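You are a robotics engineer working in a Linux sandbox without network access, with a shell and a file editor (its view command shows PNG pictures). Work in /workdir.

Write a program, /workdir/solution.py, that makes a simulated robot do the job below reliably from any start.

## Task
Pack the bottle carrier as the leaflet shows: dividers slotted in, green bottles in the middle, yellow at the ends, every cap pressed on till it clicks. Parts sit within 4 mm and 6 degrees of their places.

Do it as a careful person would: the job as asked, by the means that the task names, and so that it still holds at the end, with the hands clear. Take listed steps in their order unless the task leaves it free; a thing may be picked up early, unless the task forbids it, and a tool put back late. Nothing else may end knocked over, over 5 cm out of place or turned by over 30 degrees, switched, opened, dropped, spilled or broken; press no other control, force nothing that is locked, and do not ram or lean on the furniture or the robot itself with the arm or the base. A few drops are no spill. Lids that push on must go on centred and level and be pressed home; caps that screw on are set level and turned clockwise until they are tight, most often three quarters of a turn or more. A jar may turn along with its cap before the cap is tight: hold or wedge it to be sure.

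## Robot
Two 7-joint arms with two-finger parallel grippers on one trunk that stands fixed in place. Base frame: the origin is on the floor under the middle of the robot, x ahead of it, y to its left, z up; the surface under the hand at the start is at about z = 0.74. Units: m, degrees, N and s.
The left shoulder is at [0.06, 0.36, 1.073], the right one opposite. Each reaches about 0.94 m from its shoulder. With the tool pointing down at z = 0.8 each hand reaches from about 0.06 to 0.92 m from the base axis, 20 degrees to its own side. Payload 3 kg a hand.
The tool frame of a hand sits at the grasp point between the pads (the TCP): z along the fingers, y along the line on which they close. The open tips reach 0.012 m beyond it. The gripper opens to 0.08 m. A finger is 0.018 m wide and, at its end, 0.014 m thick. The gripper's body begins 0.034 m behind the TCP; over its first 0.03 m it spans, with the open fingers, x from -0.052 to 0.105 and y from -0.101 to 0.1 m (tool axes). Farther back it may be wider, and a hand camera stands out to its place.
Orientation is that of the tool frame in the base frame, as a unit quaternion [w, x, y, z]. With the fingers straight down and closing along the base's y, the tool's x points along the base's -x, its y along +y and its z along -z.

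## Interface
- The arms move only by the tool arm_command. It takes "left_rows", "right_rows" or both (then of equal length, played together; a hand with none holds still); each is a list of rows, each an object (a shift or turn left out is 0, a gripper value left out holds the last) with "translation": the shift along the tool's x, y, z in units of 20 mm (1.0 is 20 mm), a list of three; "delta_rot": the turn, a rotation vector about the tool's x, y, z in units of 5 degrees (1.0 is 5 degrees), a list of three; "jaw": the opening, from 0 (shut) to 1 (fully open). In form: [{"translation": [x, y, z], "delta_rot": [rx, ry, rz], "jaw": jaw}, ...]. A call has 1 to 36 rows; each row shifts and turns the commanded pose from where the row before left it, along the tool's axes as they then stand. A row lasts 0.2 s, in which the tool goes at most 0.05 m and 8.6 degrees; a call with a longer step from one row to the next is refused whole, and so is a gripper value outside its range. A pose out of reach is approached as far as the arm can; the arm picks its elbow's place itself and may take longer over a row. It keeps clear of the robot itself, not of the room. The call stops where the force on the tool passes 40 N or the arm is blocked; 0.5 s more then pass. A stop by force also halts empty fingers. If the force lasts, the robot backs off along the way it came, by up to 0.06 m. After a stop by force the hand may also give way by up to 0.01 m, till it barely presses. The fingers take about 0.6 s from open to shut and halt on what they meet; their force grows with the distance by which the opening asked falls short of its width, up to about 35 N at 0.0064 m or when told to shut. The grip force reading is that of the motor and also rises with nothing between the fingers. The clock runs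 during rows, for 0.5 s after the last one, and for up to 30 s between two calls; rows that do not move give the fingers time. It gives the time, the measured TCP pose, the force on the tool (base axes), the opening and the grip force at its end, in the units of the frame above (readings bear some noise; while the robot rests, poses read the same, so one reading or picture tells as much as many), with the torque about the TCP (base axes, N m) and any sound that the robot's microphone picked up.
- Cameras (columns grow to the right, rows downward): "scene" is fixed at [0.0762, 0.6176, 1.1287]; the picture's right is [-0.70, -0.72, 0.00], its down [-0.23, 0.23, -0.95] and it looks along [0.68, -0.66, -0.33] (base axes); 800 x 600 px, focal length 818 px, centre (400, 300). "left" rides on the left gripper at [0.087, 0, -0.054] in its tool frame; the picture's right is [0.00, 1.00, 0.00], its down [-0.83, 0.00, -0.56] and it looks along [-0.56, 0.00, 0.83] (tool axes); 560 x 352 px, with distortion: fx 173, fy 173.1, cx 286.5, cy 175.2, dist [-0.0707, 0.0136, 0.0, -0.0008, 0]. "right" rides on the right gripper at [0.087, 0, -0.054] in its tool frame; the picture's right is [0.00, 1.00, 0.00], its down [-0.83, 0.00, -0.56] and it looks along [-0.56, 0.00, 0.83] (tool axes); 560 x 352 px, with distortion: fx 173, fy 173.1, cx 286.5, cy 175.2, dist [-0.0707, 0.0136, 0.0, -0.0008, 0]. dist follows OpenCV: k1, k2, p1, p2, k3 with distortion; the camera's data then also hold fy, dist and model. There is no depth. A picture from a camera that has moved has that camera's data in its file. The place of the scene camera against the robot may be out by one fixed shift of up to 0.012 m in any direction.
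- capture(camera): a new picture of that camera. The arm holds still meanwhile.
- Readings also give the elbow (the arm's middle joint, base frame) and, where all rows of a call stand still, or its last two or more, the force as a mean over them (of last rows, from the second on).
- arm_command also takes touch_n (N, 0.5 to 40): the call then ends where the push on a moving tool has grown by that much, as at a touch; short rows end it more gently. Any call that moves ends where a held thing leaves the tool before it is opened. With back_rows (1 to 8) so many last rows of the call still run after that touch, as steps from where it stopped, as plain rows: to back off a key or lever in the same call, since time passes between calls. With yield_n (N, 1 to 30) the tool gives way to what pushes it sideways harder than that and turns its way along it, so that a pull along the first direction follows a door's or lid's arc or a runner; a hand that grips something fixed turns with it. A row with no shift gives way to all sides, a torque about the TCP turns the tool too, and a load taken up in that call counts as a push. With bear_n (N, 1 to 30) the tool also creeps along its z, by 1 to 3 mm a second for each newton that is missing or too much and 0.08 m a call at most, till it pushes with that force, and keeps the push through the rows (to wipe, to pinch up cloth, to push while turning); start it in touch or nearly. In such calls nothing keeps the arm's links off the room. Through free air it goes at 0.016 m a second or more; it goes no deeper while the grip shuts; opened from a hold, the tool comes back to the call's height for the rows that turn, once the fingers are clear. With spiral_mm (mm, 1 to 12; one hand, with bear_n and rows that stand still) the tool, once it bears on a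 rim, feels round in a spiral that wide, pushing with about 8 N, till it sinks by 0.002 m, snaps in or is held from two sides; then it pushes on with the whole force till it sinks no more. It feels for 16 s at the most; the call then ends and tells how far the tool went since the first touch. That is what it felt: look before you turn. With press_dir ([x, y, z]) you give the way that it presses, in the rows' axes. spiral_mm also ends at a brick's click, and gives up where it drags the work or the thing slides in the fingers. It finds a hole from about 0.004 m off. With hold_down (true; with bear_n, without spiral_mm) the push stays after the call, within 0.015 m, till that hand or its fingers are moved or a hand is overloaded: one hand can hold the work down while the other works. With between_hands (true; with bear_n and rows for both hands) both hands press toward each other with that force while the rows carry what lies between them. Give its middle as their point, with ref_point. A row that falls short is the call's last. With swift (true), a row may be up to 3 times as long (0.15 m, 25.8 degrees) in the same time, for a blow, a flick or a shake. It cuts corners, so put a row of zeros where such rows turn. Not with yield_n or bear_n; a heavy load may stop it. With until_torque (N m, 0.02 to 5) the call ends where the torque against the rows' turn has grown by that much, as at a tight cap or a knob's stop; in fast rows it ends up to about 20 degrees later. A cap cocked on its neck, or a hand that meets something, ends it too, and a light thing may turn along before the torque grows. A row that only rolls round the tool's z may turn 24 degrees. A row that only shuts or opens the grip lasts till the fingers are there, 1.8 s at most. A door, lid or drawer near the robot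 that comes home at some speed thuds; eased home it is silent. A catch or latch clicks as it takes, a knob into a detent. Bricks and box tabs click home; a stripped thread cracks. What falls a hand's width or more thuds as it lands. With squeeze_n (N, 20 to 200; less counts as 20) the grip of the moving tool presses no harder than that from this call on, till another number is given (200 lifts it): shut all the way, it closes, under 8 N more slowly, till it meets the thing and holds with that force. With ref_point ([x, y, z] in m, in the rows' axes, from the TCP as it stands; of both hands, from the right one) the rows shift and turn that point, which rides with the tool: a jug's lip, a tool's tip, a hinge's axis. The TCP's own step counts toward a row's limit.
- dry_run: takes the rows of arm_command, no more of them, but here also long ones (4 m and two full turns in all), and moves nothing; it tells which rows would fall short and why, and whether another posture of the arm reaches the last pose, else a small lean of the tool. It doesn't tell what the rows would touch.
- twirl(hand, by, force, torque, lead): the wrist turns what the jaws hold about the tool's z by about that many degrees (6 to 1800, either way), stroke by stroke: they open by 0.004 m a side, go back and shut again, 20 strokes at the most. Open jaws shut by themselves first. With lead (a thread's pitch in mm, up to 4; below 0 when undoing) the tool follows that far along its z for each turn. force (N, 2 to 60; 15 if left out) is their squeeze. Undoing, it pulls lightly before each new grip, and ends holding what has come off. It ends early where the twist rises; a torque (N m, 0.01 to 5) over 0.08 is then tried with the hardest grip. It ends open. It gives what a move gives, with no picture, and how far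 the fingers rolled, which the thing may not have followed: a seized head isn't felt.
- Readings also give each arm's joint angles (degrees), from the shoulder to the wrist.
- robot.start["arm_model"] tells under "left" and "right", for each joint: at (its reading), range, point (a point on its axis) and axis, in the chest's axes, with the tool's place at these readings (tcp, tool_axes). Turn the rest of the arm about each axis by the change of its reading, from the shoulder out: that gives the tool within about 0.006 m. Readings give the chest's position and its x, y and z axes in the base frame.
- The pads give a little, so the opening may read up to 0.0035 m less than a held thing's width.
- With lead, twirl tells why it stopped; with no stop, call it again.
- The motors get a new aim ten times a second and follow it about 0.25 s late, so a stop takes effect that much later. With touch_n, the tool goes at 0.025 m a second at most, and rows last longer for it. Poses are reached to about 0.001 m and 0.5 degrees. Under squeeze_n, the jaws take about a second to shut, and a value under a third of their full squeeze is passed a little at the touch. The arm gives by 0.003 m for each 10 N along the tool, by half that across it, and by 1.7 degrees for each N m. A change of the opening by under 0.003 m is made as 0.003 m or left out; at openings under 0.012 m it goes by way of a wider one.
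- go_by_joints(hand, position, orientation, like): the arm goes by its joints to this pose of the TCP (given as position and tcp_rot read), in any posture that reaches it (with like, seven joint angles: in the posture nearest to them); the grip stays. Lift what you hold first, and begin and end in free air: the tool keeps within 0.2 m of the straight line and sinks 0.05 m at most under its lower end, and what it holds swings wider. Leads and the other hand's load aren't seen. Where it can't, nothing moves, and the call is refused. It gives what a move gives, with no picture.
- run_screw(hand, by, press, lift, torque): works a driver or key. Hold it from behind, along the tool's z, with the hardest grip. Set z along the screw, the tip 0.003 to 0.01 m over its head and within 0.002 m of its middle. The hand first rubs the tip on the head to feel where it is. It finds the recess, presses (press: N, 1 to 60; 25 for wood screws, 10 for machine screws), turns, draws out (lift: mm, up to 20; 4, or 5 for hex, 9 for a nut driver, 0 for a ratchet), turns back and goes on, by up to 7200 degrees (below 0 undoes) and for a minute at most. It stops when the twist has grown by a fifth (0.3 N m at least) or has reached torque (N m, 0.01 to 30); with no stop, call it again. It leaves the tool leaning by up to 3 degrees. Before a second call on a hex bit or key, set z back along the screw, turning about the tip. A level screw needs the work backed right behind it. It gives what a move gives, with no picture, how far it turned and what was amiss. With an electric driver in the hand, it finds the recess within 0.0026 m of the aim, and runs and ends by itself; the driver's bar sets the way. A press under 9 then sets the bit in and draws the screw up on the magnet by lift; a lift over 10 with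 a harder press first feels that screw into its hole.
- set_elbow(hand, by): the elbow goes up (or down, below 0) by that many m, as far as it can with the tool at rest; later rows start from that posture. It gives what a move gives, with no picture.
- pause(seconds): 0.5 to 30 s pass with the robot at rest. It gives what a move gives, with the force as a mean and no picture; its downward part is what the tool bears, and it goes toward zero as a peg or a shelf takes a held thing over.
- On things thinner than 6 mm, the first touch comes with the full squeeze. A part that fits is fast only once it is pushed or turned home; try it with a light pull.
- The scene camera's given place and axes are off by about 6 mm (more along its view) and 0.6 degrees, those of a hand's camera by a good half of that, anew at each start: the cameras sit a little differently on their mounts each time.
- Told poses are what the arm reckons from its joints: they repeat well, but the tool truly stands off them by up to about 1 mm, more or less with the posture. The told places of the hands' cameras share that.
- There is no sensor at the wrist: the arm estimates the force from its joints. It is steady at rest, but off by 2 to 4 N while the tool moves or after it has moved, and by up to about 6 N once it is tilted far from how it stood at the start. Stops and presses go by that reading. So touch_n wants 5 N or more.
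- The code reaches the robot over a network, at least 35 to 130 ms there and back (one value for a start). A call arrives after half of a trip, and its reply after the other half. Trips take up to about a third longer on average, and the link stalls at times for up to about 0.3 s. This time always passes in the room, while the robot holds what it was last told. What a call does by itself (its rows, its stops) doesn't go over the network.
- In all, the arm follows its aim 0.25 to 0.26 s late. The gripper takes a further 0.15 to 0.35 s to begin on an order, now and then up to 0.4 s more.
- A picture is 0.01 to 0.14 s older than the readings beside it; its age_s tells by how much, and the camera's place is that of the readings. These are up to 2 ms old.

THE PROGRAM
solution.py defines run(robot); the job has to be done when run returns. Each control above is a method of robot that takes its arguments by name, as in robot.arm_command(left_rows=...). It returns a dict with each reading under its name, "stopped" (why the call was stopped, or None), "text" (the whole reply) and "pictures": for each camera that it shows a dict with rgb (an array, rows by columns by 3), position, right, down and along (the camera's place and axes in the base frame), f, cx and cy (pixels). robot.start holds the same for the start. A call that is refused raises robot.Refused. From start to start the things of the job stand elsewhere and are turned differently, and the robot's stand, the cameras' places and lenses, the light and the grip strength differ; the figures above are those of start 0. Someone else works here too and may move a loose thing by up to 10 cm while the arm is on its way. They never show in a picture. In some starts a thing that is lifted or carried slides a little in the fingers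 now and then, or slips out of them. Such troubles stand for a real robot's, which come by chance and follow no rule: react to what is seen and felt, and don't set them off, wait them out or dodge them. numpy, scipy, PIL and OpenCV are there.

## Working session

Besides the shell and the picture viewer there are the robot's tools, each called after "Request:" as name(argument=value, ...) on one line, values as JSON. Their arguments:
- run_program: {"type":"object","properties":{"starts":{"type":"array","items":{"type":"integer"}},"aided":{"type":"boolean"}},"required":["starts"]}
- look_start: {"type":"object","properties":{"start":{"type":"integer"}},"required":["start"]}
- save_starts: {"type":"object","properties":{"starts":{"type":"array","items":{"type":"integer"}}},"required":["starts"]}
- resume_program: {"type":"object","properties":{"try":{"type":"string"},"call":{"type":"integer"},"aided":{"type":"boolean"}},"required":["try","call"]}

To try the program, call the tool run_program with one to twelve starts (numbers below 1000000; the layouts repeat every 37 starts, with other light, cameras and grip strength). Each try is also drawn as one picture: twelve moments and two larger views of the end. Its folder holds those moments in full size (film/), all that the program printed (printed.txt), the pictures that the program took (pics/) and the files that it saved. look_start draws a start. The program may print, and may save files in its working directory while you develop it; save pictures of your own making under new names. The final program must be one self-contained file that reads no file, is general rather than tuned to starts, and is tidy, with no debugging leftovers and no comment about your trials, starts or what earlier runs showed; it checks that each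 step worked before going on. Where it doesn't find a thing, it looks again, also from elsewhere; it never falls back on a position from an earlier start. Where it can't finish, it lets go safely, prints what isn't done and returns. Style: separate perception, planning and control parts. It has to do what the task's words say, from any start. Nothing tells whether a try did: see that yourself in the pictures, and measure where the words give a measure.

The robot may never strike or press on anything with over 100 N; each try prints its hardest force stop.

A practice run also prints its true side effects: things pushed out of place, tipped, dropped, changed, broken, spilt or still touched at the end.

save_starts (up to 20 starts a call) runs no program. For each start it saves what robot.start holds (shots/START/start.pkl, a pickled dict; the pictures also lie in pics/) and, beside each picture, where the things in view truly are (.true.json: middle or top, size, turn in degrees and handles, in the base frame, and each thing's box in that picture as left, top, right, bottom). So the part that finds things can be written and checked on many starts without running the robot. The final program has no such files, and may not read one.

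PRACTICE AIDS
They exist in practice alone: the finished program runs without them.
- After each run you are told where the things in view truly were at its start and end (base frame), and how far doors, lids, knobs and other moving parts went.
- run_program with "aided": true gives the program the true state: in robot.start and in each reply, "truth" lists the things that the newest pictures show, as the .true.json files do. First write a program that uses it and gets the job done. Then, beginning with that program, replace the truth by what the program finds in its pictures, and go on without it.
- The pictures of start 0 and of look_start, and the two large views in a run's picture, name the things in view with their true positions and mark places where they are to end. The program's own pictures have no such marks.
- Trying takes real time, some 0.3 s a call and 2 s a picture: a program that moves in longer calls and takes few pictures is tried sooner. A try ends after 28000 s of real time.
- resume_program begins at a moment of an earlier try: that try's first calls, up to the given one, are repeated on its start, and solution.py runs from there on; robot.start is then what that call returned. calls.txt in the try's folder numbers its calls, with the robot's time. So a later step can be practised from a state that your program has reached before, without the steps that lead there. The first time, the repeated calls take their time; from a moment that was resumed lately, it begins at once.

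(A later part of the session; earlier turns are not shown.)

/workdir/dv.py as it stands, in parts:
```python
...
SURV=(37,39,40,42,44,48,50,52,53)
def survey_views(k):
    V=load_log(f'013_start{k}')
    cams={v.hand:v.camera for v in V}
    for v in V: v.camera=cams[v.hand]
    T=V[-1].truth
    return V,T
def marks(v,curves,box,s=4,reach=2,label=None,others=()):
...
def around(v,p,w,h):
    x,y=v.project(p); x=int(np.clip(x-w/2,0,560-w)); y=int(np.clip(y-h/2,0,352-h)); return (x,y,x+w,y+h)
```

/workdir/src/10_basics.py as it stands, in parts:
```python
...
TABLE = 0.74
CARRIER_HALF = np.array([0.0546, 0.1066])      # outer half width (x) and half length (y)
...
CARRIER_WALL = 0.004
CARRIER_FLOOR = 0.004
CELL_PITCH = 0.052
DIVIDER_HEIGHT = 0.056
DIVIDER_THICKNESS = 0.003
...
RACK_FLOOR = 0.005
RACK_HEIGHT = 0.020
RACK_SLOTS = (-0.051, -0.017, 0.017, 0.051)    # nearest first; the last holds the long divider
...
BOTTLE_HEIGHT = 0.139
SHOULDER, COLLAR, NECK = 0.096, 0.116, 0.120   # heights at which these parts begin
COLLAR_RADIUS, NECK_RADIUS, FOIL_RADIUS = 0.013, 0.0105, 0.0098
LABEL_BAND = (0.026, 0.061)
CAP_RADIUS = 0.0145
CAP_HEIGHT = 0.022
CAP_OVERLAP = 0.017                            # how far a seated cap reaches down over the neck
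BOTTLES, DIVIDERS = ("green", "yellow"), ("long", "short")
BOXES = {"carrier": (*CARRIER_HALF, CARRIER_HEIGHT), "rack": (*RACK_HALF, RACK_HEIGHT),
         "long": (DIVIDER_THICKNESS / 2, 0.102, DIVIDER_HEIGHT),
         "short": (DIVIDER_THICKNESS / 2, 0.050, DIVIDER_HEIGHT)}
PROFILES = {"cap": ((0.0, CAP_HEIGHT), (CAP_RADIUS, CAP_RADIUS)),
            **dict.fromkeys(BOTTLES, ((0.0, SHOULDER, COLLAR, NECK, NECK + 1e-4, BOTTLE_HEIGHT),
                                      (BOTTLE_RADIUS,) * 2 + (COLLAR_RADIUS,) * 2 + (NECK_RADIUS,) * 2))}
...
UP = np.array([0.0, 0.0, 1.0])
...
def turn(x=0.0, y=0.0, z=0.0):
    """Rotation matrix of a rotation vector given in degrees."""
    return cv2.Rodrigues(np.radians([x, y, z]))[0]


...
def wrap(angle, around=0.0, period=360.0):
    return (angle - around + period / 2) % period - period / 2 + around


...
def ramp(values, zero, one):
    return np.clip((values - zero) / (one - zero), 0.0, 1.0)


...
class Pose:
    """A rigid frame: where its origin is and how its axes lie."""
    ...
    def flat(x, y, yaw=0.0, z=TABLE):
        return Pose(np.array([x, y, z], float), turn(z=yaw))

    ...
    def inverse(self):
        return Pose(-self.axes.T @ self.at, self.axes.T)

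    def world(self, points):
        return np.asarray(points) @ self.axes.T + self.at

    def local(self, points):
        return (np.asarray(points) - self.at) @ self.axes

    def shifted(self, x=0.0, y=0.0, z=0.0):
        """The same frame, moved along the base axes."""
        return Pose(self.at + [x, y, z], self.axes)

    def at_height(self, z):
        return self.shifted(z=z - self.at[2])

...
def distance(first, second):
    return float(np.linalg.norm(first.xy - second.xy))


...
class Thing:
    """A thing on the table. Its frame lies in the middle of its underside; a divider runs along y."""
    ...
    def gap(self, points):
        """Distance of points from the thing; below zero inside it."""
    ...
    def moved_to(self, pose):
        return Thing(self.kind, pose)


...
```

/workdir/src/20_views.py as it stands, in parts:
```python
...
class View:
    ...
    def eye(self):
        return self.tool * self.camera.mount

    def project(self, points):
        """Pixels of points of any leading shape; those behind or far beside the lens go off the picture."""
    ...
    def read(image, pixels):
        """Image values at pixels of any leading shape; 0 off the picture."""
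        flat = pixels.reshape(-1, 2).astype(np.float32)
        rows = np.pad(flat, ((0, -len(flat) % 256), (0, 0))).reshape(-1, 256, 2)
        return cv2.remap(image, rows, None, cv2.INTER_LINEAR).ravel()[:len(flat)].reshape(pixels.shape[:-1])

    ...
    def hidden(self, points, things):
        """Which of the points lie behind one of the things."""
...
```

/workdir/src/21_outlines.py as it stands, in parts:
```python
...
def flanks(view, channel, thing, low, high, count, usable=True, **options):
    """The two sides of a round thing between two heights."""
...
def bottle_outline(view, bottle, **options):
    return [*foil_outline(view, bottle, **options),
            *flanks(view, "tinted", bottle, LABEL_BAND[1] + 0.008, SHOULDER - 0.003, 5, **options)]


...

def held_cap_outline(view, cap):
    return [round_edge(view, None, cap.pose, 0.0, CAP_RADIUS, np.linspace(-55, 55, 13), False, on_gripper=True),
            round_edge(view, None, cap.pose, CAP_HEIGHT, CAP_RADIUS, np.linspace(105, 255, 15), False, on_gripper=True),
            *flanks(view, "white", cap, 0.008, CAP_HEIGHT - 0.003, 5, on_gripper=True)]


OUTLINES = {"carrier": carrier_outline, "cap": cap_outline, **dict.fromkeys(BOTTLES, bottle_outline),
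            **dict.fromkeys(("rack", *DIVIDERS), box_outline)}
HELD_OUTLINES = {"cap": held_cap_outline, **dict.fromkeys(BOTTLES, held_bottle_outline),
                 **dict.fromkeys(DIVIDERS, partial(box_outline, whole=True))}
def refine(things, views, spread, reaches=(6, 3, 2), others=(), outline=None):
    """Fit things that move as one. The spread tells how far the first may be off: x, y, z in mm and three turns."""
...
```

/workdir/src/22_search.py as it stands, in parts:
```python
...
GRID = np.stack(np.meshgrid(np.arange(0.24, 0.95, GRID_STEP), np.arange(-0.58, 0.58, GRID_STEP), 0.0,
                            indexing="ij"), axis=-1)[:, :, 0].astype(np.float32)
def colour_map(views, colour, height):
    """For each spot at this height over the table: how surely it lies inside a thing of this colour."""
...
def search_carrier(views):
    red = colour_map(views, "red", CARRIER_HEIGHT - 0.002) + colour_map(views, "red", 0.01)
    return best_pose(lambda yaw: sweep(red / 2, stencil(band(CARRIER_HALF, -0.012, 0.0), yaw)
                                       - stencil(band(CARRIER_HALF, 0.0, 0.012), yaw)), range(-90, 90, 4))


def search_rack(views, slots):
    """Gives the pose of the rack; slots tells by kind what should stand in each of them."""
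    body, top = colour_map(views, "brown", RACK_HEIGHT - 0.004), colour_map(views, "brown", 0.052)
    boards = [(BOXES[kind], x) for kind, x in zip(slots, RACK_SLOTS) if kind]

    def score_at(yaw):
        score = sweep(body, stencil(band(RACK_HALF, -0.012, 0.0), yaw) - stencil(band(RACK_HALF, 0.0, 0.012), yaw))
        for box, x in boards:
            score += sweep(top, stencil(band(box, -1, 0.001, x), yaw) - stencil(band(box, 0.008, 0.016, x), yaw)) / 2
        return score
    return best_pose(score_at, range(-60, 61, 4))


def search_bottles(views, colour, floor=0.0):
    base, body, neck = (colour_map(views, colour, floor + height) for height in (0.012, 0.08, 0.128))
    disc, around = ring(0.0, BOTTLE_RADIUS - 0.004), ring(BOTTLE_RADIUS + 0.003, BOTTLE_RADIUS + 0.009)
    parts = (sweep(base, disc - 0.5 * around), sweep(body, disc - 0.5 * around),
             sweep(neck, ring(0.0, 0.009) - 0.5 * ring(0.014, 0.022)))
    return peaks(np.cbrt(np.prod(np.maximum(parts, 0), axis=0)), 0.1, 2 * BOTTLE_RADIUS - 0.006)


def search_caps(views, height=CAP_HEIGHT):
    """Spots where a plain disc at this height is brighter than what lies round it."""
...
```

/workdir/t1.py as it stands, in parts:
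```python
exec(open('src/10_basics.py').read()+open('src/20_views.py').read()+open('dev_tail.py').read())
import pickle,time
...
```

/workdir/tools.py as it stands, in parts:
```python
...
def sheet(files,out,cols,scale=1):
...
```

```bash
cd /workdir; python3 - <<'EOF'
s=open('src/10_basics.py').read().replace('0.013, 0.0105, 0.0098','0.013, 0.0105, 0.00925')
open('src/10_basics.py','w').write(s)
s=open('src/21_outlines.py').read()
a=s.index('def held_cap_outline'); b=s.index('OUTLINES = {')
s=s[:a]+'''def held_cap_outline(view, cap):
    rim = partial(round_edge, view, None, cap.pose, upright=False, on_gripper=True)
    return [rim(0.0, CAP_RADIUS, np.linspace(-55, 55, 13)),
            rim(CAP_HEIGHT, CAP_RADIUS - 0.0001, np.linspace(-60, 60, 11)),
            rim(CAP_HEIGHT - 0.0005, CAP_RADIUS - 0.0005, np.linspace(105, 255, 13)),
            *flanks(view, "white", cap, 0.008, CAP_HEIGHT - 0.003, 5, on_gripper=True)]


'''+s[b:]
open('src/21_outlines.py','w').write(s)
s=open('src/22_search.py').read()
s=s.replace('''def search_rack(views, slots):
    """Gives the pose of the rack; slots tells by kind what should stand in each of them."""
    body, top = colour_map(views, "brown", RACK_HEIGHT - 0.004), colour_map(views, "brown", 0.052)
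    boards = [(BOXES[kind], x) for kind, x in zip(slots, RACK_SLOTS) if kind]
''','''def search_rack(views, dividers, carrier):
    """Gives the pose of the rack; dividers tells what should stand in each of its slots."""
    body, top = (colour_map(views, "brown", height) * (carrier.gap(GRID + TABLE * UP) > 0)
                 for height in (RACK_HEIGHT - 0.004, DIVIDER_HEIGHT - 0.004))
    boards = [(BOXES[divider.kind], x) for divider, x in zip(dividers, RACK_SLOTS) if divider]
''')
open('src/22_search.py','w').write(s)
EOF
cat > src/24_scene.py <<'EOF'
# ---- What is known of the scene ----------------------------------------------------------

ON_TABLE = (10, 10, 0, 0, 0, 0)        # spreads for refine: sliding, and sliding with turning
ON_TABLE_TURNED = (10, 10, 0, 0, 0, 5)


@dataclass(eq=False)
class Seat:
    kind: str
    place: Pose        # in the carrier's frame
    filled: bool = False


def leaflet_seats():
    """The places of all parts, in the order of the leaflet."""
    cells = [(x * CELL_PITCH, y * CELL_PITCH) for y in (0.5, -0.5, 1.5, -1.5) for x in (0.5, -0.5)]
    return [Seat("long", Pose.flat(0, 0, 0, CARRIER_FLOOR)),
            *(Seat("short", Pose.flat(0, y * CELL_PITCH, 90, CARRIER_FLOOR)) for y in (0, 1, -1)),
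            *(Seat("green" if abs(y) < CELL_PITCH else "yellow", Pose.flat(x, y, 0, CARRIER_FLOOR)) for x, y in cells),
            *(Seat("cap", Pose.flat(x, y, 0, CARRIER_FLOOR + BOTTLE_HEIGHT - CAP_OVERLAP)) for x, y in cells)]


class Scene:
    def __init__(self):
        self.carrier = Thing("carrier", Pose.flat(0, 0))
        self.rack = Thing("rack", Pose.flat(0, 0))
        self.slots = [Thing(kind, self.rack.pose * Pose.flat(x, 0, 0, RACK_FLOOR))
                      for kind, x in zip(("short", "short", "short", "long"), RACK_SLOTS)]
        self.loose = []
        self.seats = leaflet_seats()

    @property
    def racked(self):
        return [divider for divider in self.slots if divider]

    def seated(self, seat):
        return Thing(seat.kind, self.carrier.pose * seat.place)

    @property
    def packed(self):
        return [self.seated(seat) for seat in self.seats if seat.filled]

    def open_seats(self, *kinds):
        return [seat for seat in self.seats if not seat.filled and seat.kind in kinds]

    def things(self, *without):
        everything = [self.carrier, self.rack, *self.racked, *self.loose, *self.packed]
        return [thing for thing in everything if thing not in without]

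    def move_rack(self, pose):
        change = pose * self.rack.pose.inverse()
        for thing in (self.rack, *self.racked):
            thing.pose = change * thing.pose

    def remove(self, thing):
        self.slots = [None if divider is thing else divider for divider in self.slots]
        self.loose = [other for other in self.loose if other is not thing]


def best_views(views, thing, others, count=4):
    """The nearest views that have the thing's top in sight."""
    top = thing.pose.world([UP * thing.height])

    def drawback(view):
        covered = view.read(view.open_area, view.project(top))[0] < 0.5 or view.hidden(top, others)[0]
        return np.linalg.norm(view.eye.at - top) + covered
    return sorted(views, key=drawback)[:count]


def track_carrier(scene, views, in_front=()):
    """Correct the carrier's pose; False if it is not about where it was."""
    others = [thing for thing in (*scene.loose, *scene.packed, *in_front) if thing.kind not in DIVIDERS]
    pose, fit = refine([scene.carrier], views, ON_TABLE_TURNED, (7, 3, 2), others)
    if fit.support < 0.6 or fit.count < 20:
        return False
    scene.carrier.pose = pose
    return True


def find_carrier(scene, views, in_front=()):
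    pose, score = search_carrier(views)
    if score < 0.2:
        return False
    scene.carrier.pose = pose
    return track_carrier(scene, best_views(views, scene.carrier, []), in_front)


def find_rack(scene, views):
    pose, score = search_rack(views, scene.slots, scene.carrier)
    if score < 0.2:
        return False
    scene.move_rack(pose)
    if scene.racked:
        lead = scene.racked[0]
        pose, _ = refine(scene.racked, best_views(views, lead, []), ON_TABLE_TURNED, (5, 3, 2),
                         [scene.carrier, *scene.loose, *scene.packed])
        scene.move_rack(pose * lead.pose.inverse() * scene.rack.pose)
    return True


def confirmed(candidates, views, others, least_support):
    """Those of the candidates whose outline is really in the pictures, the clearest first."""
    ranked = []
    for thing in candidates:
        thing.pose, fit = refine([thing], best_views(views, thing, others), ON_TABLE, (6, 3, 2), others)
        if fit.support >= least_support and fit.count >= 14:
            ranked.append((fit.support, thing))
    found = []
    for _, thing in sorted(ranked, key=lambda pair: -pair[0]):
        if all(other.gap(thing.middle) > 0.008 for other in (*found, *others)):
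            found.append(thing)
    return found


def read_scene(scene, views, held):
    """Find everything anew; gives the kinds of the things that should be about but were not found."""
    scene.loose = []
    missing = [] if find_carrier(scene, views) else ["carrier"]
    wanted = {kind: len(scene.open_seats(kind)) - held.count(kind) for kind in (*BOTTLES, "cap")}
    for kind, count in wanted.items():
        others = [scene.carrier, *scene.packed, *scene.loose]
        spots = search_caps(views) if kind == "cap" else search_bottles(views, kind)
        candidates = [Thing(kind, pose) for pose, _ in spots if all(other.gap(pose.at + 0.01 * UP) > 0 for other in others)]
        found = confirmed(candidates[:count + 8], views, others, 0.45)[:count] if count else []
        scene.loose += found
        missing += [kind] * (count - len(found))
    return missing + ([] if find_rack(scene, views) else ["rack"])


def locate(scene, thing, views):
    """Correct the pose of a thing from close views; False if it is not about where it was."""
    spread = ON_TABLE_TURNED if thing.kind in DIVIDERS else ON_TABLE
    pose, fit = refine([thing], views, spread, (7, 3, 2), scene.things(thing, scene.rack, *scene.racked))
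    if fit.support < 0.45 or fit.count < 9:
        return False
    thing.pose = pose
    return True


def locate_neck(view, bottle, in_front):
    """Where the mouth of a packed bottle is, or None if its foil is not seen."""
    pose, fit = refine([bottle], [view], (3, 3, 0, 0, 0, 0), (6, 3, 2), in_front, foil_outline)
    return pose.world(UP * BOTTLE_HEIGHT) if fit.count >= 9 else None


def measure_load(view, tool, load):
    """How a held thing lies in the tool's frame, or None if it is not seen.

    The jaws leave it free only to slide along the pads and to turn about the line on which they close.
    """
    thing = load.moved_to(tool * load.pose)
    grip = thing.pose.local(tool.at)
    if load.kind in DIVIDERS:
        spread, along, about = (0.5, 8, 8, 10, 0, 0), np.array([0, 1, 0]), np.array([1, 0, 0])
    else:
        spread, along, about = (5, 0.3, 5, 0, 10, 0), np.array([1, 0, 0]), np.array([0, 1, 0])

    def attempt(slide, sink, angle):
        axes = turn(*(angle * about))
        start = thing.pose * Pose(grip - axes @ grip + 1e-3 * (slide * along - sink * UP), axes)
        return refine([thing.moved_to(start)], [view], spread, (6, 3, 2), outline=HELD_OUTLINES[load.kind])

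    pose, fit = attempt(0, 0, 0)
    if fit.support < 0.7:
        starts = product((-6, 0, 6), (0, 6), (-20, -10, 0, 10, 20))
        pose, fit = max((attempt(*start) for start in starts), key=lambda result: result[1].count)
    return tool.inverse() * pose if fit.support > 0.45 else None


EOF
cat > src/30_planning.py <<'EOF'
# ======================================================================================
# Planning
# ======================================================================================

SHOULDER_AT = np.array([0.06, 0.36, 1.073])
ARM_LENGTH, WRIST_OFFSET, TOOL_LENGTH = 0.713, 0.088, 0.207
CLEAR_HEIGHT = 0.905           # above everything that stands on the table
MARGIN = 0.005
GRIP_HEIGHT = {"cap": 0.016, "carrier": 0.055, **dict.fromkeys(DIVIDERS, 0.050), **dict.fromkeys(BOTTLES, 0.1325)}
GRIP_WIDTH = {"cap": 2 * CAP_RADIUS, "carrier": CARRIER_WALL, **dict.fromkeys(DIVIDERS, DIVIDER_THICKNESS),
              **dict.fromkeys(BOTTLES, 2 * NECK_RADIUS)}
PICK_ROOM, RELEASE_ROOM = 0.018, 0.008      # how much wider than the thing the jaws open
COST_OF_MOVING = {"cap": 1.0, **dict.fromkeys(BOTTLES, 2.0)}
HOME_RADIUS = 0.038

# One way to put a hand somewhere; blockers are the loose things that have to be moved first.
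Option = namedtuple("Option", "cost side tool blockers")
NO_OPTION = Option(np.inf, 0, None, frozenset())


def cheapest(options):
    return min(options, key=lambda option: option.cost, default=NO_OPTION)


def wrist_centre(side, at):
    """The yaw of a downward tool at which the last joint is in the middle of its range."""
    return np.degrees(np.arctan2(at[1] - side * SHOULDER_AT[1], at[0] - SHOULDER_AT[0])) - 45 * side


def strain(side, *tools):
    """How awkward the worst of these poses is for an arm (side 1 is left); infinite if it is out of reach."""
    worst = 0.0
    for tool in tools:
        forward = tool.axes[:, 2]
        back = SHOULDER_AT * [1, side, 1] - (tool.at - TOOL_LENGTH * forward)
        along = back @ forward
        spare = ARM_LENGTH - np.hypot(along, np.linalg.norm(back - along * forward) - WRIST_OFFSET)
        twist = abs(wrap(tool.yaw - wrist_centre(side, tool.at)))
        across = -side * tool.at[1]
        if not 0.006 < spare < 0.5 or twist > 150 or across > 0.25:
            return np.inf
        worst = max(worst, 0.4 * ramp(spare, 0.04, 0.0) + 0.2 * (twist / 150) ** 4 + 0.2 * ramp(across, -0.1, 0.25))
    return worst


def box_points(x, y, z, spacing=0.012):
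    """A lattice through a box, given as the ranges along its axes."""
    ticks = [np.linspace(low, high, int(np.ceil((high - low) / spacing)) + 1) for low, high in (x, y, z)]
    return np.stack(np.meshgrid(*ticks), axis=-1).reshape(-1, 3)


@lru_cache
def hand_points(opening):
    """Points on the fingers and on the underside and edges of the gripper's body, in the tool's frame."""
    fingers = [(x, side * (opening / 2 + depth), z) for side in (-1, 1) for x in (-0.009, 0.0, 0.009)
               for z, thickness in ((0.012, 0.014), (0.002, 0.015), (-0.01, 0.018), (-0.022, 0.026))
               for depth in (0.0, thickness / 2, thickness)]
    body = [box_points(x, y, (z, z)) for z in (-0.034, -0.07)
            for x, y in (((-0.052, 0.036), (-0.101, 0.101)), ((0.048, 0.105), (-0.036, 0.036)))]
    return np.concatenate([fingers, *body])


def thing_points(thing):
    """Points on the upright faces of a box, or round the foot of a round thing."""
    if thing.kind not in BOXES:
        return thing.pose.world([turn(z=angle)[:, 0] * PROFILES[thing.kind][1][0] for angle in range(0, 360, 30)])
    x, y, height = BOXES[thing.kind]
    points = box_points((-x, x), (-y, y), (0.01, 0.01))
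    return thing.pose.world(points[np.isclose(np.abs(points[:, :2]), (x, y)).any(axis=1)])


def swept(points, shift):
    steps = np.linspace(0, 1, int(np.linalg.norm(shift) / 0.012) + 2)
    return (points + steps[:, None, None] * shift).reshape(-1, 3)


def gaps(points, things):
    """The least distance from the points to each thing that is near them."""
    low, high = points.min(axis=0), points.max(axis=0)
    found = {}
    for thing in things:
        middle, reach = thing.middle, thing.radius + 0.02
        if (middle > low - reach).all() and (middle < high + reach).all():
            near = points[(np.abs(points - middle) < reach).all(axis=1)]
            if len(near):
                found[thing] = thing.gap(near).min()
    return found


def hindrance(points, things, movable):
    """The things in the way of the points, and a cost: small for a tight fit, infinite if they cannot be moved."""
    near = gaps(points, things)
    blockers = frozenset(thing for thing, gap in near.items() if gap < MARGIN)
    if not blockers <= set(movable):
        return blockers, np.inf
    return blockers, 0.4 * ramp(min((gap for gap in near.values() if gap >= MARGIN), default=1.0), 0.016, MARGIN)


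def clearing_cost(blockers):
    return sum(COST_OF_MOVING[thing.kind] for thing in blockers)


def carry_height(tool, load=None):
    """Height of the TCP at which the fingers and what they hold pass over everything."""
    lowest = (tool * load.pose).at[2] if load else np.inf
    return CLEAR_HEIGHT + max(tool.at[2] - lowest, 0.02)


def grips(kind):
    """The tool poses that hold a thing of this kind, in its own frame, each with a cost."""
    height = GRIP_HEIGHT[kind]
    if kind == "carrier":
        x, y = CARRIER_HALF - CARRIER_WALL / 2
        spots = [(sx * x, sy * CELL_PITCH / 2, 90) for sx, sy in product((-1, 1), repeat=2)]
        spots += [(sx * CELL_PITCH / 2, sy * y, 0) for sx, sy in product((-1, 1), repeat=2)]
        return [(0.2 * (yaw == 0), Pose.hand((x, y, height), yaw + flip)) for x, y, yaw in spots for flip in (0, 180)]
    if kind in DIVIDERS:
        offsets = (0.0, 0.026, -0.026) if kind == "long" else (0.018, -0.018, 0.032, -0.032)
        return [(6 * abs(y) + abs(lean) / 20, Pose.hand((0, y, height), yaw, lean))
                for lean in (0, 12) for y in offsets for yaw in (90, -90)]
    return [(abs(lean) / 30, Pose.hand((0, 0, height), yaw, lean))
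            for lean in (0, -8, 10, 20) for yaw in range(0, 360, 15)]


def pick_options(thing, obstacles, movable, shift=None):
    """The ways to grip a thing and then lift it or, with a shift, slide it over the table."""
    hand = hand_points(GRIP_WIDTH[thing.kind] + PICK_ROOM)
    for cost, grip in grips(thing.kind):
        tool = thing.pose * grip
        if shift is None:
            later = tool.at_height(carry_height(tool, Thing(thing.kind, grip.inverse())))
        else:
            later = tool.shifted(*shift)
        strains = {side: strain(side, tool, later) for side in (1, -1)}
        if min(strains.values()) < np.inf:
            points = tool.world(hand)
            blockers, tight = hindrance(points if shift is None else swept(points, shift), obstacles, movable)
            cost += tight + clearing_cost(blockers)
            yield from (Option(cost + extra, side, tool, blockers) for side, extra in strains.items()
                        if cost + extra < np.inf)


def put_option(side, load, place, obstacles, movable=()):
    """The best tool pose that brings a held thing to a place, turned in any way that looks the same."""
    hand = hand_points(GRIP_WIDTH[load.kind] + RELEASE_ROOM)
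    options = []
    for yaw in range(0, 360, 180 if load.kind in DIVIDERS else 15):
        tool = place * Pose.flat(0, 0, yaw, 0) * load.pose.inverse()
        cost = strain(side, tool, tool.at_height(carry_height(tool, load)))
        if cost < np.inf:
            blockers, tight = hindrance(tool.world(hand), obstacles, movable)
            options.append(Option(cost + tight + clearing_cost(blockers), side, tool, blockers))
    return cheapest(options)


def seat_obstacles(scene, seat):
    """What the hand must miss at a seat; the fingers may enter the carrier and pass the part's own bottle."""
    place = scene.seated(seat).pose
    packed = [thing for thing in scene.packed if thing.kind not in DIVIDERS and distance(thing.pose, place) > 0.01]
    return [*scene.loose, *packed]


def plan_transfer(scene, things, seats):
    """Choose a thing, a grip and a seat that the same arm can serve; gives (pick, thing, seat) or None."""
    picks = [(pick, thing) for thing in things
             for pick in pick_options(thing, scene.things(thing, scene.rack), scene.loose)]
    best, best_cost = None, np.inf
    for pick, thing in sorted(picks, key=lambda pair: pair[0].cost)[:60]:
        if pick.cost >= best_cost or best and pick.cost > best[0].cost + 0.15 and best_cost < pick.cost + 0.9:
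            break
        load = thing.moved_to(pick.tool.inverse() * thing.pose)
        for seat in sorted(seats, key=lambda seat: -pick.side * scene.seated(seat).pose.at[1]):
            put = put_option(pick.side, load, scene.seated(seat).pose, seat_obstacles(scene, seat), scene.loose)
            if put.cost < np.inf:
                if pick.cost + put.cost < best_cost:
                    best = pick._replace(blockers=(pick.blockers | put.blockers) - {thing}), thing, seat
                    best_cost = pick.cost + put.cost
                break
    return best


def plan_parking(scene, side, load, near, reserved):
    """A free spot on the table for a held thing, well away from the reserved things; gives the put option."""
    spots = box_points((0.33, 0.66), (-0.40, 0.40), (TABLE + 0.01,) * 2, 0.02)
    room = np.min([*(thing.gap(spots) - 0.11 for thing in (scene.carrier, scene.rack, *reserved)),
                   *(thing.gap(spots) - 0.06 for thing in scene.loose)], axis=0)
    costs = np.linalg.norm(spots[:, :2] - near, axis=1) + 20 * np.maximum(-room, 0)
    for spot in spots[np.argsort(costs)[:150]]:
        option = put_option(side, load, Pose.flat(*spot[:2]), scene.things())
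        if option.cost < 0.6:
            return option
    return NO_OPTION


# ---- Sliding the rack and the carrier ------------------------------------------------------

# The handle is what the hand grips: the carrier itself, or a divider in the rack.
Slide = namedtuple("Slide", "cost shift handle pick blockers")
NO_SLIDE = Slide(np.inf, None, None, None, frozenset())


def slide_option(bodies, handles, shift, obstacles, movable):
    if not shift.any():
        return Slide(0.0, shift, None, None, frozenset())
    blockers, tight = hindrance(swept(np.concatenate([thing_points(body) for body in bodies]), shift),
                                obstacles, movable)
    if tight == np.inf:
        return NO_SLIDE
    options = [Slide(0.2 + tight + pick.cost + clearing_cost(blockers - pick.blockers), shift, handle, pick,
                     blockers | pick.blockers)
               for handle in handles for pick in pick_options(handle, obstacles, movable, shift)]
    return min(options, key=lambda slide: slide.cost, default=NO_SLIDE)


def choose_slide(shifts, outlook, slide_by):
    """The best slide. outlook(shift) gives the cost and the blockers of the work that follows it."""
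    best = NO_SLIDE
    for (cost, blockers), shift in sorted(((outlook(shift), shift) for shift in shifts),
                                          key=lambda pair: pair[0][0] + clearing_cost(pair[0][1])):
        if cost + clearing_cost(blockers) >= best.cost:
            break
        slide = slide_by(shift)
        total = cost + slide.cost + clearing_cost(blockers - slide.blockers)
        if total < best.cost:
            best = slide._replace(cost=total)
    return best


def shift_grid(x, y, spacing):
    """Shifts on a grid through zero that covers both ranges."""
    ticks = [spacing * np.arange(np.floor(low / spacing), np.ceil(high / spacing) + 1) for low, high in (x, y)]
    return [np.array([dx, dy, 0.0]) for dx, dy in product(*ticks)]


def summed(options):
    """Cost and blockers of several options together; a blocker has to be moved only once."""
    cost = sum(option.cost - clearing_cost(option.blockers) for option in options) / max(len(options), 1)
    return cost, frozenset().union(*(option.blockers for option in options))


def plan_rack_pull(scene):
    """Where to slide the rack so that each of its dividers can be taken; the carrier will make way."""
    def outlook(shift):
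        cost, blockers = summed([cheapest(pick_options(divider.moved_to(divider.pose.shifted(*shift)),
                                                       scene.loose, scene.loose)) for divider in scene.racked])
        return 2 * cost + 6 * np.linalg.norm(shift), blockers

    shorts = [divider for divider in scene.racked if divider.kind == "short"]
    return choose_slide(shift_grid((-0.18, 0.0), (-0.06, 0.06), 0.015), outlook,
                        lambda shift: slide_option([scene.rack, *scene.racked], shorts, shift, scene.loose, scene.loose))


def plan_rack_return(scene, home):
    def outlook(shift):
        away = distance(scene.rack.pose.shifted(*shift), home)
        cost, blockers = summed([cheapest(pick_options(divider.moved_to(divider.pose.shifted(*shift)),
                                                       scene.loose, scene.loose)) for divider in scene.racked])
        return cost + 3 * away + (20 + 100 * away) * (away > HOME_RADIUS), blockers

    back = (home.at - scene.rack.pose.at) * [1, 1, 0]
    shifts = [np.zeros(3), *(back + extra for extra in shift_grid((-0.06, 0.012), (-0.036, 0.036), 0.012))]
    return choose_slide(shifts, outlook, lambda shift: slide_option(
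        [scene.rack, *scene.racked], scene.racked, shift, [scene.carrier, *scene.loose], scene.loose))


def slide_carrier_by(scene, shift):
    return slide_option([scene.carrier], [scene.carrier], shift, [scene.rack, *scene.racked, *scene.loose], scene.loose)


def plan_work_spot(scene, rack_shift):
    """Where to slide the carrier so that the rack has room and the dividers can be put in."""
    rack_path = swept(np.concatenate([thing_points(thing) for thing in (scene.rack, *scene.racked)]), rack_shift)

    def outlook(shift):
        carrier = scene.carrier.moved_to(scene.carrier.pose.shifted(*shift))
        if carrier.gap(rack_path).min() < (0.012 if rack_shift.any() else 0.0):
            return np.inf, frozenset()
        side = 1 if carrier.pose.at[1] > 0 else -1
        loads = {kind: Thing(kind, grips(kind)[0][1].inverse()) for kind in DIVIDERS}
        cost, blockers = summed([put_option(side, loads[seat.kind], carrier.pose * seat.place, scene.loose, scene.loose)
                                 for seat in scene.open_seats(*DIVIDERS)])
        return cost + 3 * np.linalg.norm(shift), blockers

    return choose_slide(shift_grid((-0.22, 0.0), (-0.08, 0.08), 0.02), outlook, partial(slide_carrier_by, scene))


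def hemmed_in(scene, carrier_pose):
    """The caps that could no longer be picked up once the carrier stands packed at this pose."""
    carrier = Thing("carrier", carrier_pose)
    full = [carrier, *(Thing(seat.kind, carrier_pose * seat.place) for seat in scene.seats if seat.kind in BOTTLES)]
    caps = [thing for thing in scene.loose if thing.kind == "cap"]
    return frozenset(cap for cap in caps if carrier.gap(cap.middle) < 0.075 and (
        carrier.gap(cap.middle) < 0.05 or not any(pick.cost < 1 for pick in pick_options(cap, full, ()))))


def plan_packing_spot(scene, home):
    """Where to slide the carrier for the bottles and caps: near its home, in reach, and clear of the caps."""
    def outlook(shift):
        pose = scene.carrier.pose.shifted(*shift)
        away = distance(pose, home)
        cells = [Pose.hand(pose.world([0.026, y, 0]), 0).at_height(1.04) for y in (-0.078, -0.026, 0.026, 0.078)]
        reach = [strain(side, cell) for side, half in ((-1, cells[:2]), (1, cells[2:])) for cell in half]
        return min(max(reach), 3.0) + (4 + 10 * away) * (away > HOME_RADIUS), hemmed_in(scene, pose)

    back = (home.at - scene.carrier.pose.at) * [1, 1, 0]
    shifts = [np.zeros(3), *(back + extra for extra in shift_grid((-0.072, 0.018), (-0.036, 0.036), 0.018))]
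    return choose_slide(shifts, outlook, partial(slide_carrier_by, scene))


EOF
cat > t7.py <<'EOF'
exec(open('dv.py').read())
import os
names=lambda b:[f'{t.kind[0]}{t.pose.xy}' for t in b]
SC={}
for k in SURV:
    V,T=survey_views(k); t=time.time(); sc=Scene(); m=read_scene(sc,V,[]); SC[k]=sc
    print(k,m,f'{time.time()-t:.1f}s'); t=time.time()
    ch,rh=sc.carrier.pose,sc.rack.pose
    r=plan_rack_pull(sc); print('  rack %.2f'%r.cost,r.shift,names(r.blockers),f'{time.time()-t:.1f}s'); t=time.time()
    w=plan_work_spot(sc,r.shift); print('  work %.2f'%w.cost,w.shift,names(w.blockers),f'{time.time()-t:.1f}s'); t=time.time()
    for b in r.blockers|w.blockers: sc.remove(b)
    sc.carrier.pose=sc.carrier.pose.shifted(*w.shift); sc.move_rack(sc.rack.pose.shifted(*r.shift))
    for kind in ('long','short','short','short'):
        if len(sc.racked)==1:
            q=plan_rack_return(sc,rh); print('  back %.2f'%q.cost,q.shift,names(q.blockers),f'{time.time()-t:.1f}s'); sc.move_rack(sc.rack.pose.shifted(*q.shift))
        p,d,s=plan_transfer(sc,[d for d in sc.racked if d.kind==kind][-1:],sc.open_seats(kind)[:1])
        if p.blockers or p.cost>0.8: print('  div',kind,p.cost,names(p.blockers))
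        sc.remove(d); s.filled=True
    t=time.time(); f=plan_packing_spot(sc,ch); P=sc.carrier.pose.shifted(*f.shift); print('  pack %.2f'%f.cost,P.xy-ch.xy,names(f.blockers),names(hemmed_in(sc,P)),f'{time.time()-t:.1f}s')
    for b in f.blockers|hemmed_in(sc,P): sc.remove(b)
    sc.carrier.pose=P; line='  '; t=time.time()
    for kind in ('green','yellow','cap'):
        while [x for x in sc.loose if x.kind==kind]:
            q=plan_transfer(sc,[x for x in sc.loose if x.kind==kind],sc.open_seats(kind))
            if q is None: line+=' NONE'; break
            p,d,s=q; line+=f' {kind[0]}{"LR"[p.side<0]}{p.cost:.1f}{names(p.blockers) or ""}'; sc.remove(d); s.filled=True
    print(line,f'{time.time()-t:.1f}s')
EOF
python3 t7.py
```

```text
37 [] 3.5s
  rack 3.88 [-0.1  -0.03  0.  ] ['y[ 0.74 -0.18]'] 1.5s
  work 1.60 [-0.1   0.02  0.  ] ['c[0.59 0.01]'] 2.4sTraceback (most recent call last):
  File "/workdir/t7.py", line 16, in <module>
    p,d,s=plan_transfer(sc,[d for d in sc.racked if d.kind==kind][-1:],sc.open_seats(kind)[:1])
          ~~~~~~~~~~~~~^^^^^^^^^^^^^^^^^^^^^^^^^^^^^^^^^^^^^^^^^^^^^^^^^^^^^^^^^^^^^^^^^^^^^^^^
  File "<string>", line 948, in plan_transfer
  File "<string>", line 920, in pick_options
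  File "<string>", line 882, in clearing_cost
  File "<string>", line 882, in <genexpr>
KeyError: 'short'
```

```bash
cd /workdir; python3 - <<'EOF'
s=open('src/30_planning.py').read()
s=s.replace("        return blockers, np.inf\n","        return frozenset(), np.inf\n")
s=s.replace("PICK_ROOM, RELEASE_ROOM = 0.018, 0.008      # how much wider than the thing the jaws open\n","""PICK_OPENING = {kind: width + (0.011 if kind in DIVIDERS else 0.018) for kind, width in GRIP_WIDTH.items()}
RELEASE_OPENING = {kind: max(width + 0.008, 0.014) for kind, width in GRIP_WIDTH.items()}
""")
s=s.replace("GRIP_WIDTH[thing.kind] + PICK_ROOM","PICK_OPENING[thing.kind]").replace("GRIP_WIDTH[load.kind] + RELEASE_ROOM","RELEASE_OPENING[load.kind]")
open('src/30_planning.py','w').write(s)
EOF
python3 t7.py
```

```text
37 [] 3.5s
  rack 3.88 [-0.1  -0.03  0.  ] ['y[ 0.74 -0.18]'] 1.5s
  work 1.60 [-0.1   0.02  0.  ] ['c[0.59 0.01]'] 2.4s
  back 0.71 [0.07 0.02 0.  ] [] 0.2s
  pack 1.30 [-0.04 -0.  ] [] ['c[ 0.66 -0.14]'] 0.5s
   gL0.0 gL0.0 gR0.0 gR0.6 yL0.0 yR0.0 yL0.7 cL0.0 cR0.0 cL0.0 cR0.0 cR0.0 cL0.0 3.1s
39 ['yellow'] 3.1s
  rack 1.05 [-0.06 -0.03  0.  ] [] 2.4s
  work 0.47 [-0.06  0.02  0.  ] [] 0.9s
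  back 0.63 [0.06 0.03 0.  ] [] 0.5s
  pack 0.31 [0. 0.] [] [] 0.4s
   gR0.0 gR0.0 gL0.0 gL0.3 yR0.0 yR0.0 yL0.3 cR0.0 cL0.0 cR0.0 cR0.0 cR0.0 cL0.0 cR0.1 cL0.1 4.8s
40 ['yellow'] 3.2s
  rack 1.66 [-0.1  -0.03  0.  ] [] 2.5s
  work 0.61 [-0.1   0.02  0.  ] [] 1.2s
  back 0.59 [0.09 0.01 0.  ] [] 0.6s
  pack 0.30 [0. 0.] [] [] 0.2s
   gR0.0 gL0.1 gL0.2 gR0.5 yR0.0 yL0.0 yR0.2 cR0.0 cL0.0 cR0.0 cL0.0 cR0.0 cL0.0 cL0.0 cR0.0 6.3s
42 ['yellow'] 3.3s
  rack 4.01 [-0.15  0.    0.  ] ['y[0.8  0.12]'] 2.1s
  work 2.69 [-0.12 -0.02  0.  ] ['c[0.48 0.03]', 'c[0.53 0.1 ]'] 2.2s
  back 0.65 [0.11 0.   0.  ] [] 0.4s
  pack 0.30 [-0.04 -0.  ] [] [] 0.3s
   gR0.0 gL0.0 gL0.0 gR0.1 yR0.0 yR0.0 cR0.0 cL0.0 cR0.0 cL0.0 cR0.0 cR0.5 2.7s
44 ['green', 'yellow'] 3.2s
  rack 1.54 [-0.09  0.04  0.  ] [] 2.4s
  work 1.55 [-0.08  0.02  0.  ] ['c[0.52 0.05]'] 2.6s
  back 0.58 [ 0.07 -0.03  0.  ] [] 0.5s
  pack 0.30 [-0.02  0.  ] [] [] 0.3s
   gR0.0 gR0.0 gL0.0 yR0.0 yL0.0 yL0.3 cR0.0 cL0.0 cL0.0 cL0.0 cR0.0 cR0.0 cR0.0 3.6s
48 ['yellow', 'yellow'] 3.2s
  rack 0.86 [-0.04  0.01  0.  ] [] 1.8s
  work 0.33 [-0.04  0.    0.  ] [] 0.7s
  back 0.57 [ 0.05 -0.01  0.  ] [] 0.3s
  pack 0.30 [ 0.   -0.02] [] [] 0.3s
   gL0.0 gL0.0 gR0.0 gR0.0 yL0.0 yR0.4 cL0.0 cR0.0 cL0.0 cL0.0 cL0.0 cL0.0 cR0.0 cR0.6 5.3s
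50 ['yellow'] 3.1s
  rack 1.49 [-0.07  0.03  0.  ] [] 2.7s
  work 0.46 [-0.06 -0.04  0.  ] [] 1.0s
  back 0.50 [ 0.06 -0.03  0.  ] [] 0.4s
  pack 0.31 [ 0.   -0.04] [] [] 0.4s
   gR0.0 gR0.1 gL0.0 gL0.2 yR0.0 yL0.0 yR0.3 cR0.0 cL0.0 cR0.0 cR0.0 cR0.0 cL0.0 cL0.0 cL0.2 5.8s
52 ['yellow', 'yellow'] 3.4s
  rack 1.01 [-0.06 -0.03  0.  ] [] 2.4s
  work 0.40 [-0.06 -0.02  0.  ] [] 0.7s
  back 0.45 [0.06 0.03 0.  ] [] 0.5s
  pack 0.32 [-0.02  0.  ] [] [] 0.3s
   gR0.0 gL0.0 gR0.2 gL0.1 yR0.0 yL0.0 cR0.0 cL0.0 cR0.0 cR0.0 cR0.0 cL0.0 cL0.1 cR0.5 5.2s
53 ['yellow'] 4.0s
  rack 1.68 [-0.06  0.    0.  ] [] 3.2s
  work 0.34 [-0.04  0.    0.  ] [] 0.8s
  back 0.66 [ 0.06 -0.01  0.  ] [] 0.4s
  pack 0.30 [ 0.   -0.02] [] [] 0.4s
   gL0.0 gL0.0 gR0.0 gR0.7 yL0.0 yR0.0 yR0.7 cL0.0 cR0.0 cL0.0 cL0.0 cL0.0 cR0.0 cL0.0 cR0.0 5.8s
```

```bash
cd /workdir; cat > t8.py <<'EOF'
exec(open('dv.py').read())
ims=[]
for k in SURV:
    V,T=survey_views(k); sc=Scene(); find_carrier(sc,V); line=''
    for kind in BOTTLES:
        for p,s in search_bottles(V,kind)[:6]:
            t=Thing(kind,p); W=best_views(V,t,[sc.carrier]); t.pose,f=refine([t],W,ON_TABLE,(6,3,2),[sc.carrier]); line+=f' {kind[0]}{s:.2f}/{f.support:.2f}/{f.count}'
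            if kind=='yellow' and s>0.3 and f.support<0.45 and len(ims)<12:
                ims+=[marks(v,bottle_outline(v,t),around(v,t.pose.world([0,0,0.1]),80,80),4.5) for v in W]
    print(k,line)
sheet(ims,'tmp/a.png',4)
EOF
python3 t8.py
```

```text
37  g0.61/0.60/57 g0.61/0.55/59 g0.52/0.51/55 g0.52/0.73/79 g0.10/0.09/10 y0.61/0.50/54 y0.60/0.52/55 y0.58/0.56/61 y0.46/0.65/70 y0.16/0.14/15 y0.14/0.10/11
39  g0.61/0.73/79 g0.53/0.74/80 g0.49/0.64/69 g0.44/0.87/94 y0.62/0.74/80 y0.62/0.49/53 y0.57/0.43/46 y0.46/0.84/91 y0.10/0.09/9
40  g0.61/0.67/61 g0.53/0.69/74 g0.53/0.53/57 g0.44/0.71/77 y0.65/0.70/76 y0.55/0.31/33 y0.51/0.45/49 y0.47/0.65/70 y0.19/0.28/30
42  g0.60/0.69/75 g0.60/0.56/61 g0.49/0.79/85 g0.31/0.59/64 g0.20/0.10/11 y0.64/0.44/47 y0.59/0.53/51 y0.59/0.62/67 y0.36/0.59/64 y0.22/0.08/9 y0.12/0.23/25
44  g0.57/0.56/60 g0.49/0.12/12 g0.47/0.66/71 g0.30/0.59/64 g0.13/0.09/9 g0.11/0.06/7 y0.64/0.32/35 y0.61/0.45/49 y0.55/0.51/55 y0.44/0.46/50 y0.16/0.09/10 y0.12/0.26/28
48  g0.63/0.56/60 g0.55/0.78/84 g0.51/0.56/61 g0.47/0.48/52 g0.15/0.07/8 y0.66/0.52/56 y0.65/0.44/48 y0.56/0.45/49 y0.52/0.43/39
50  g0.55/0.68/73 g0.53/0.57/57 g0.48/0.76/82 g0.45/0.78/84 y0.60/0.62/67 y0.56/0.34/37 y0.51/0.66/71 y0.36/0.53/57 y0.12/0.09/10
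52  g0.60/0.63/68 g0.55/0.81/87 g0.44/0.72/78 g0.38/0.54/58 y0.58/0.70/76 y0.53/0.13/14 y0.52/0.24/26 y0.44/0.45/48
53  g0.62/0.69/74 g0.60/0.86/82 g0.54/0.69/74 g0.52/0.82/84 g0.11/0.24/26 y0.70/0.60/65 y0.65/0.54/58 y0.49/0.44/48 y0.43/0.73/79 y0.15/0.04/4 y0.11/0.05/5
```

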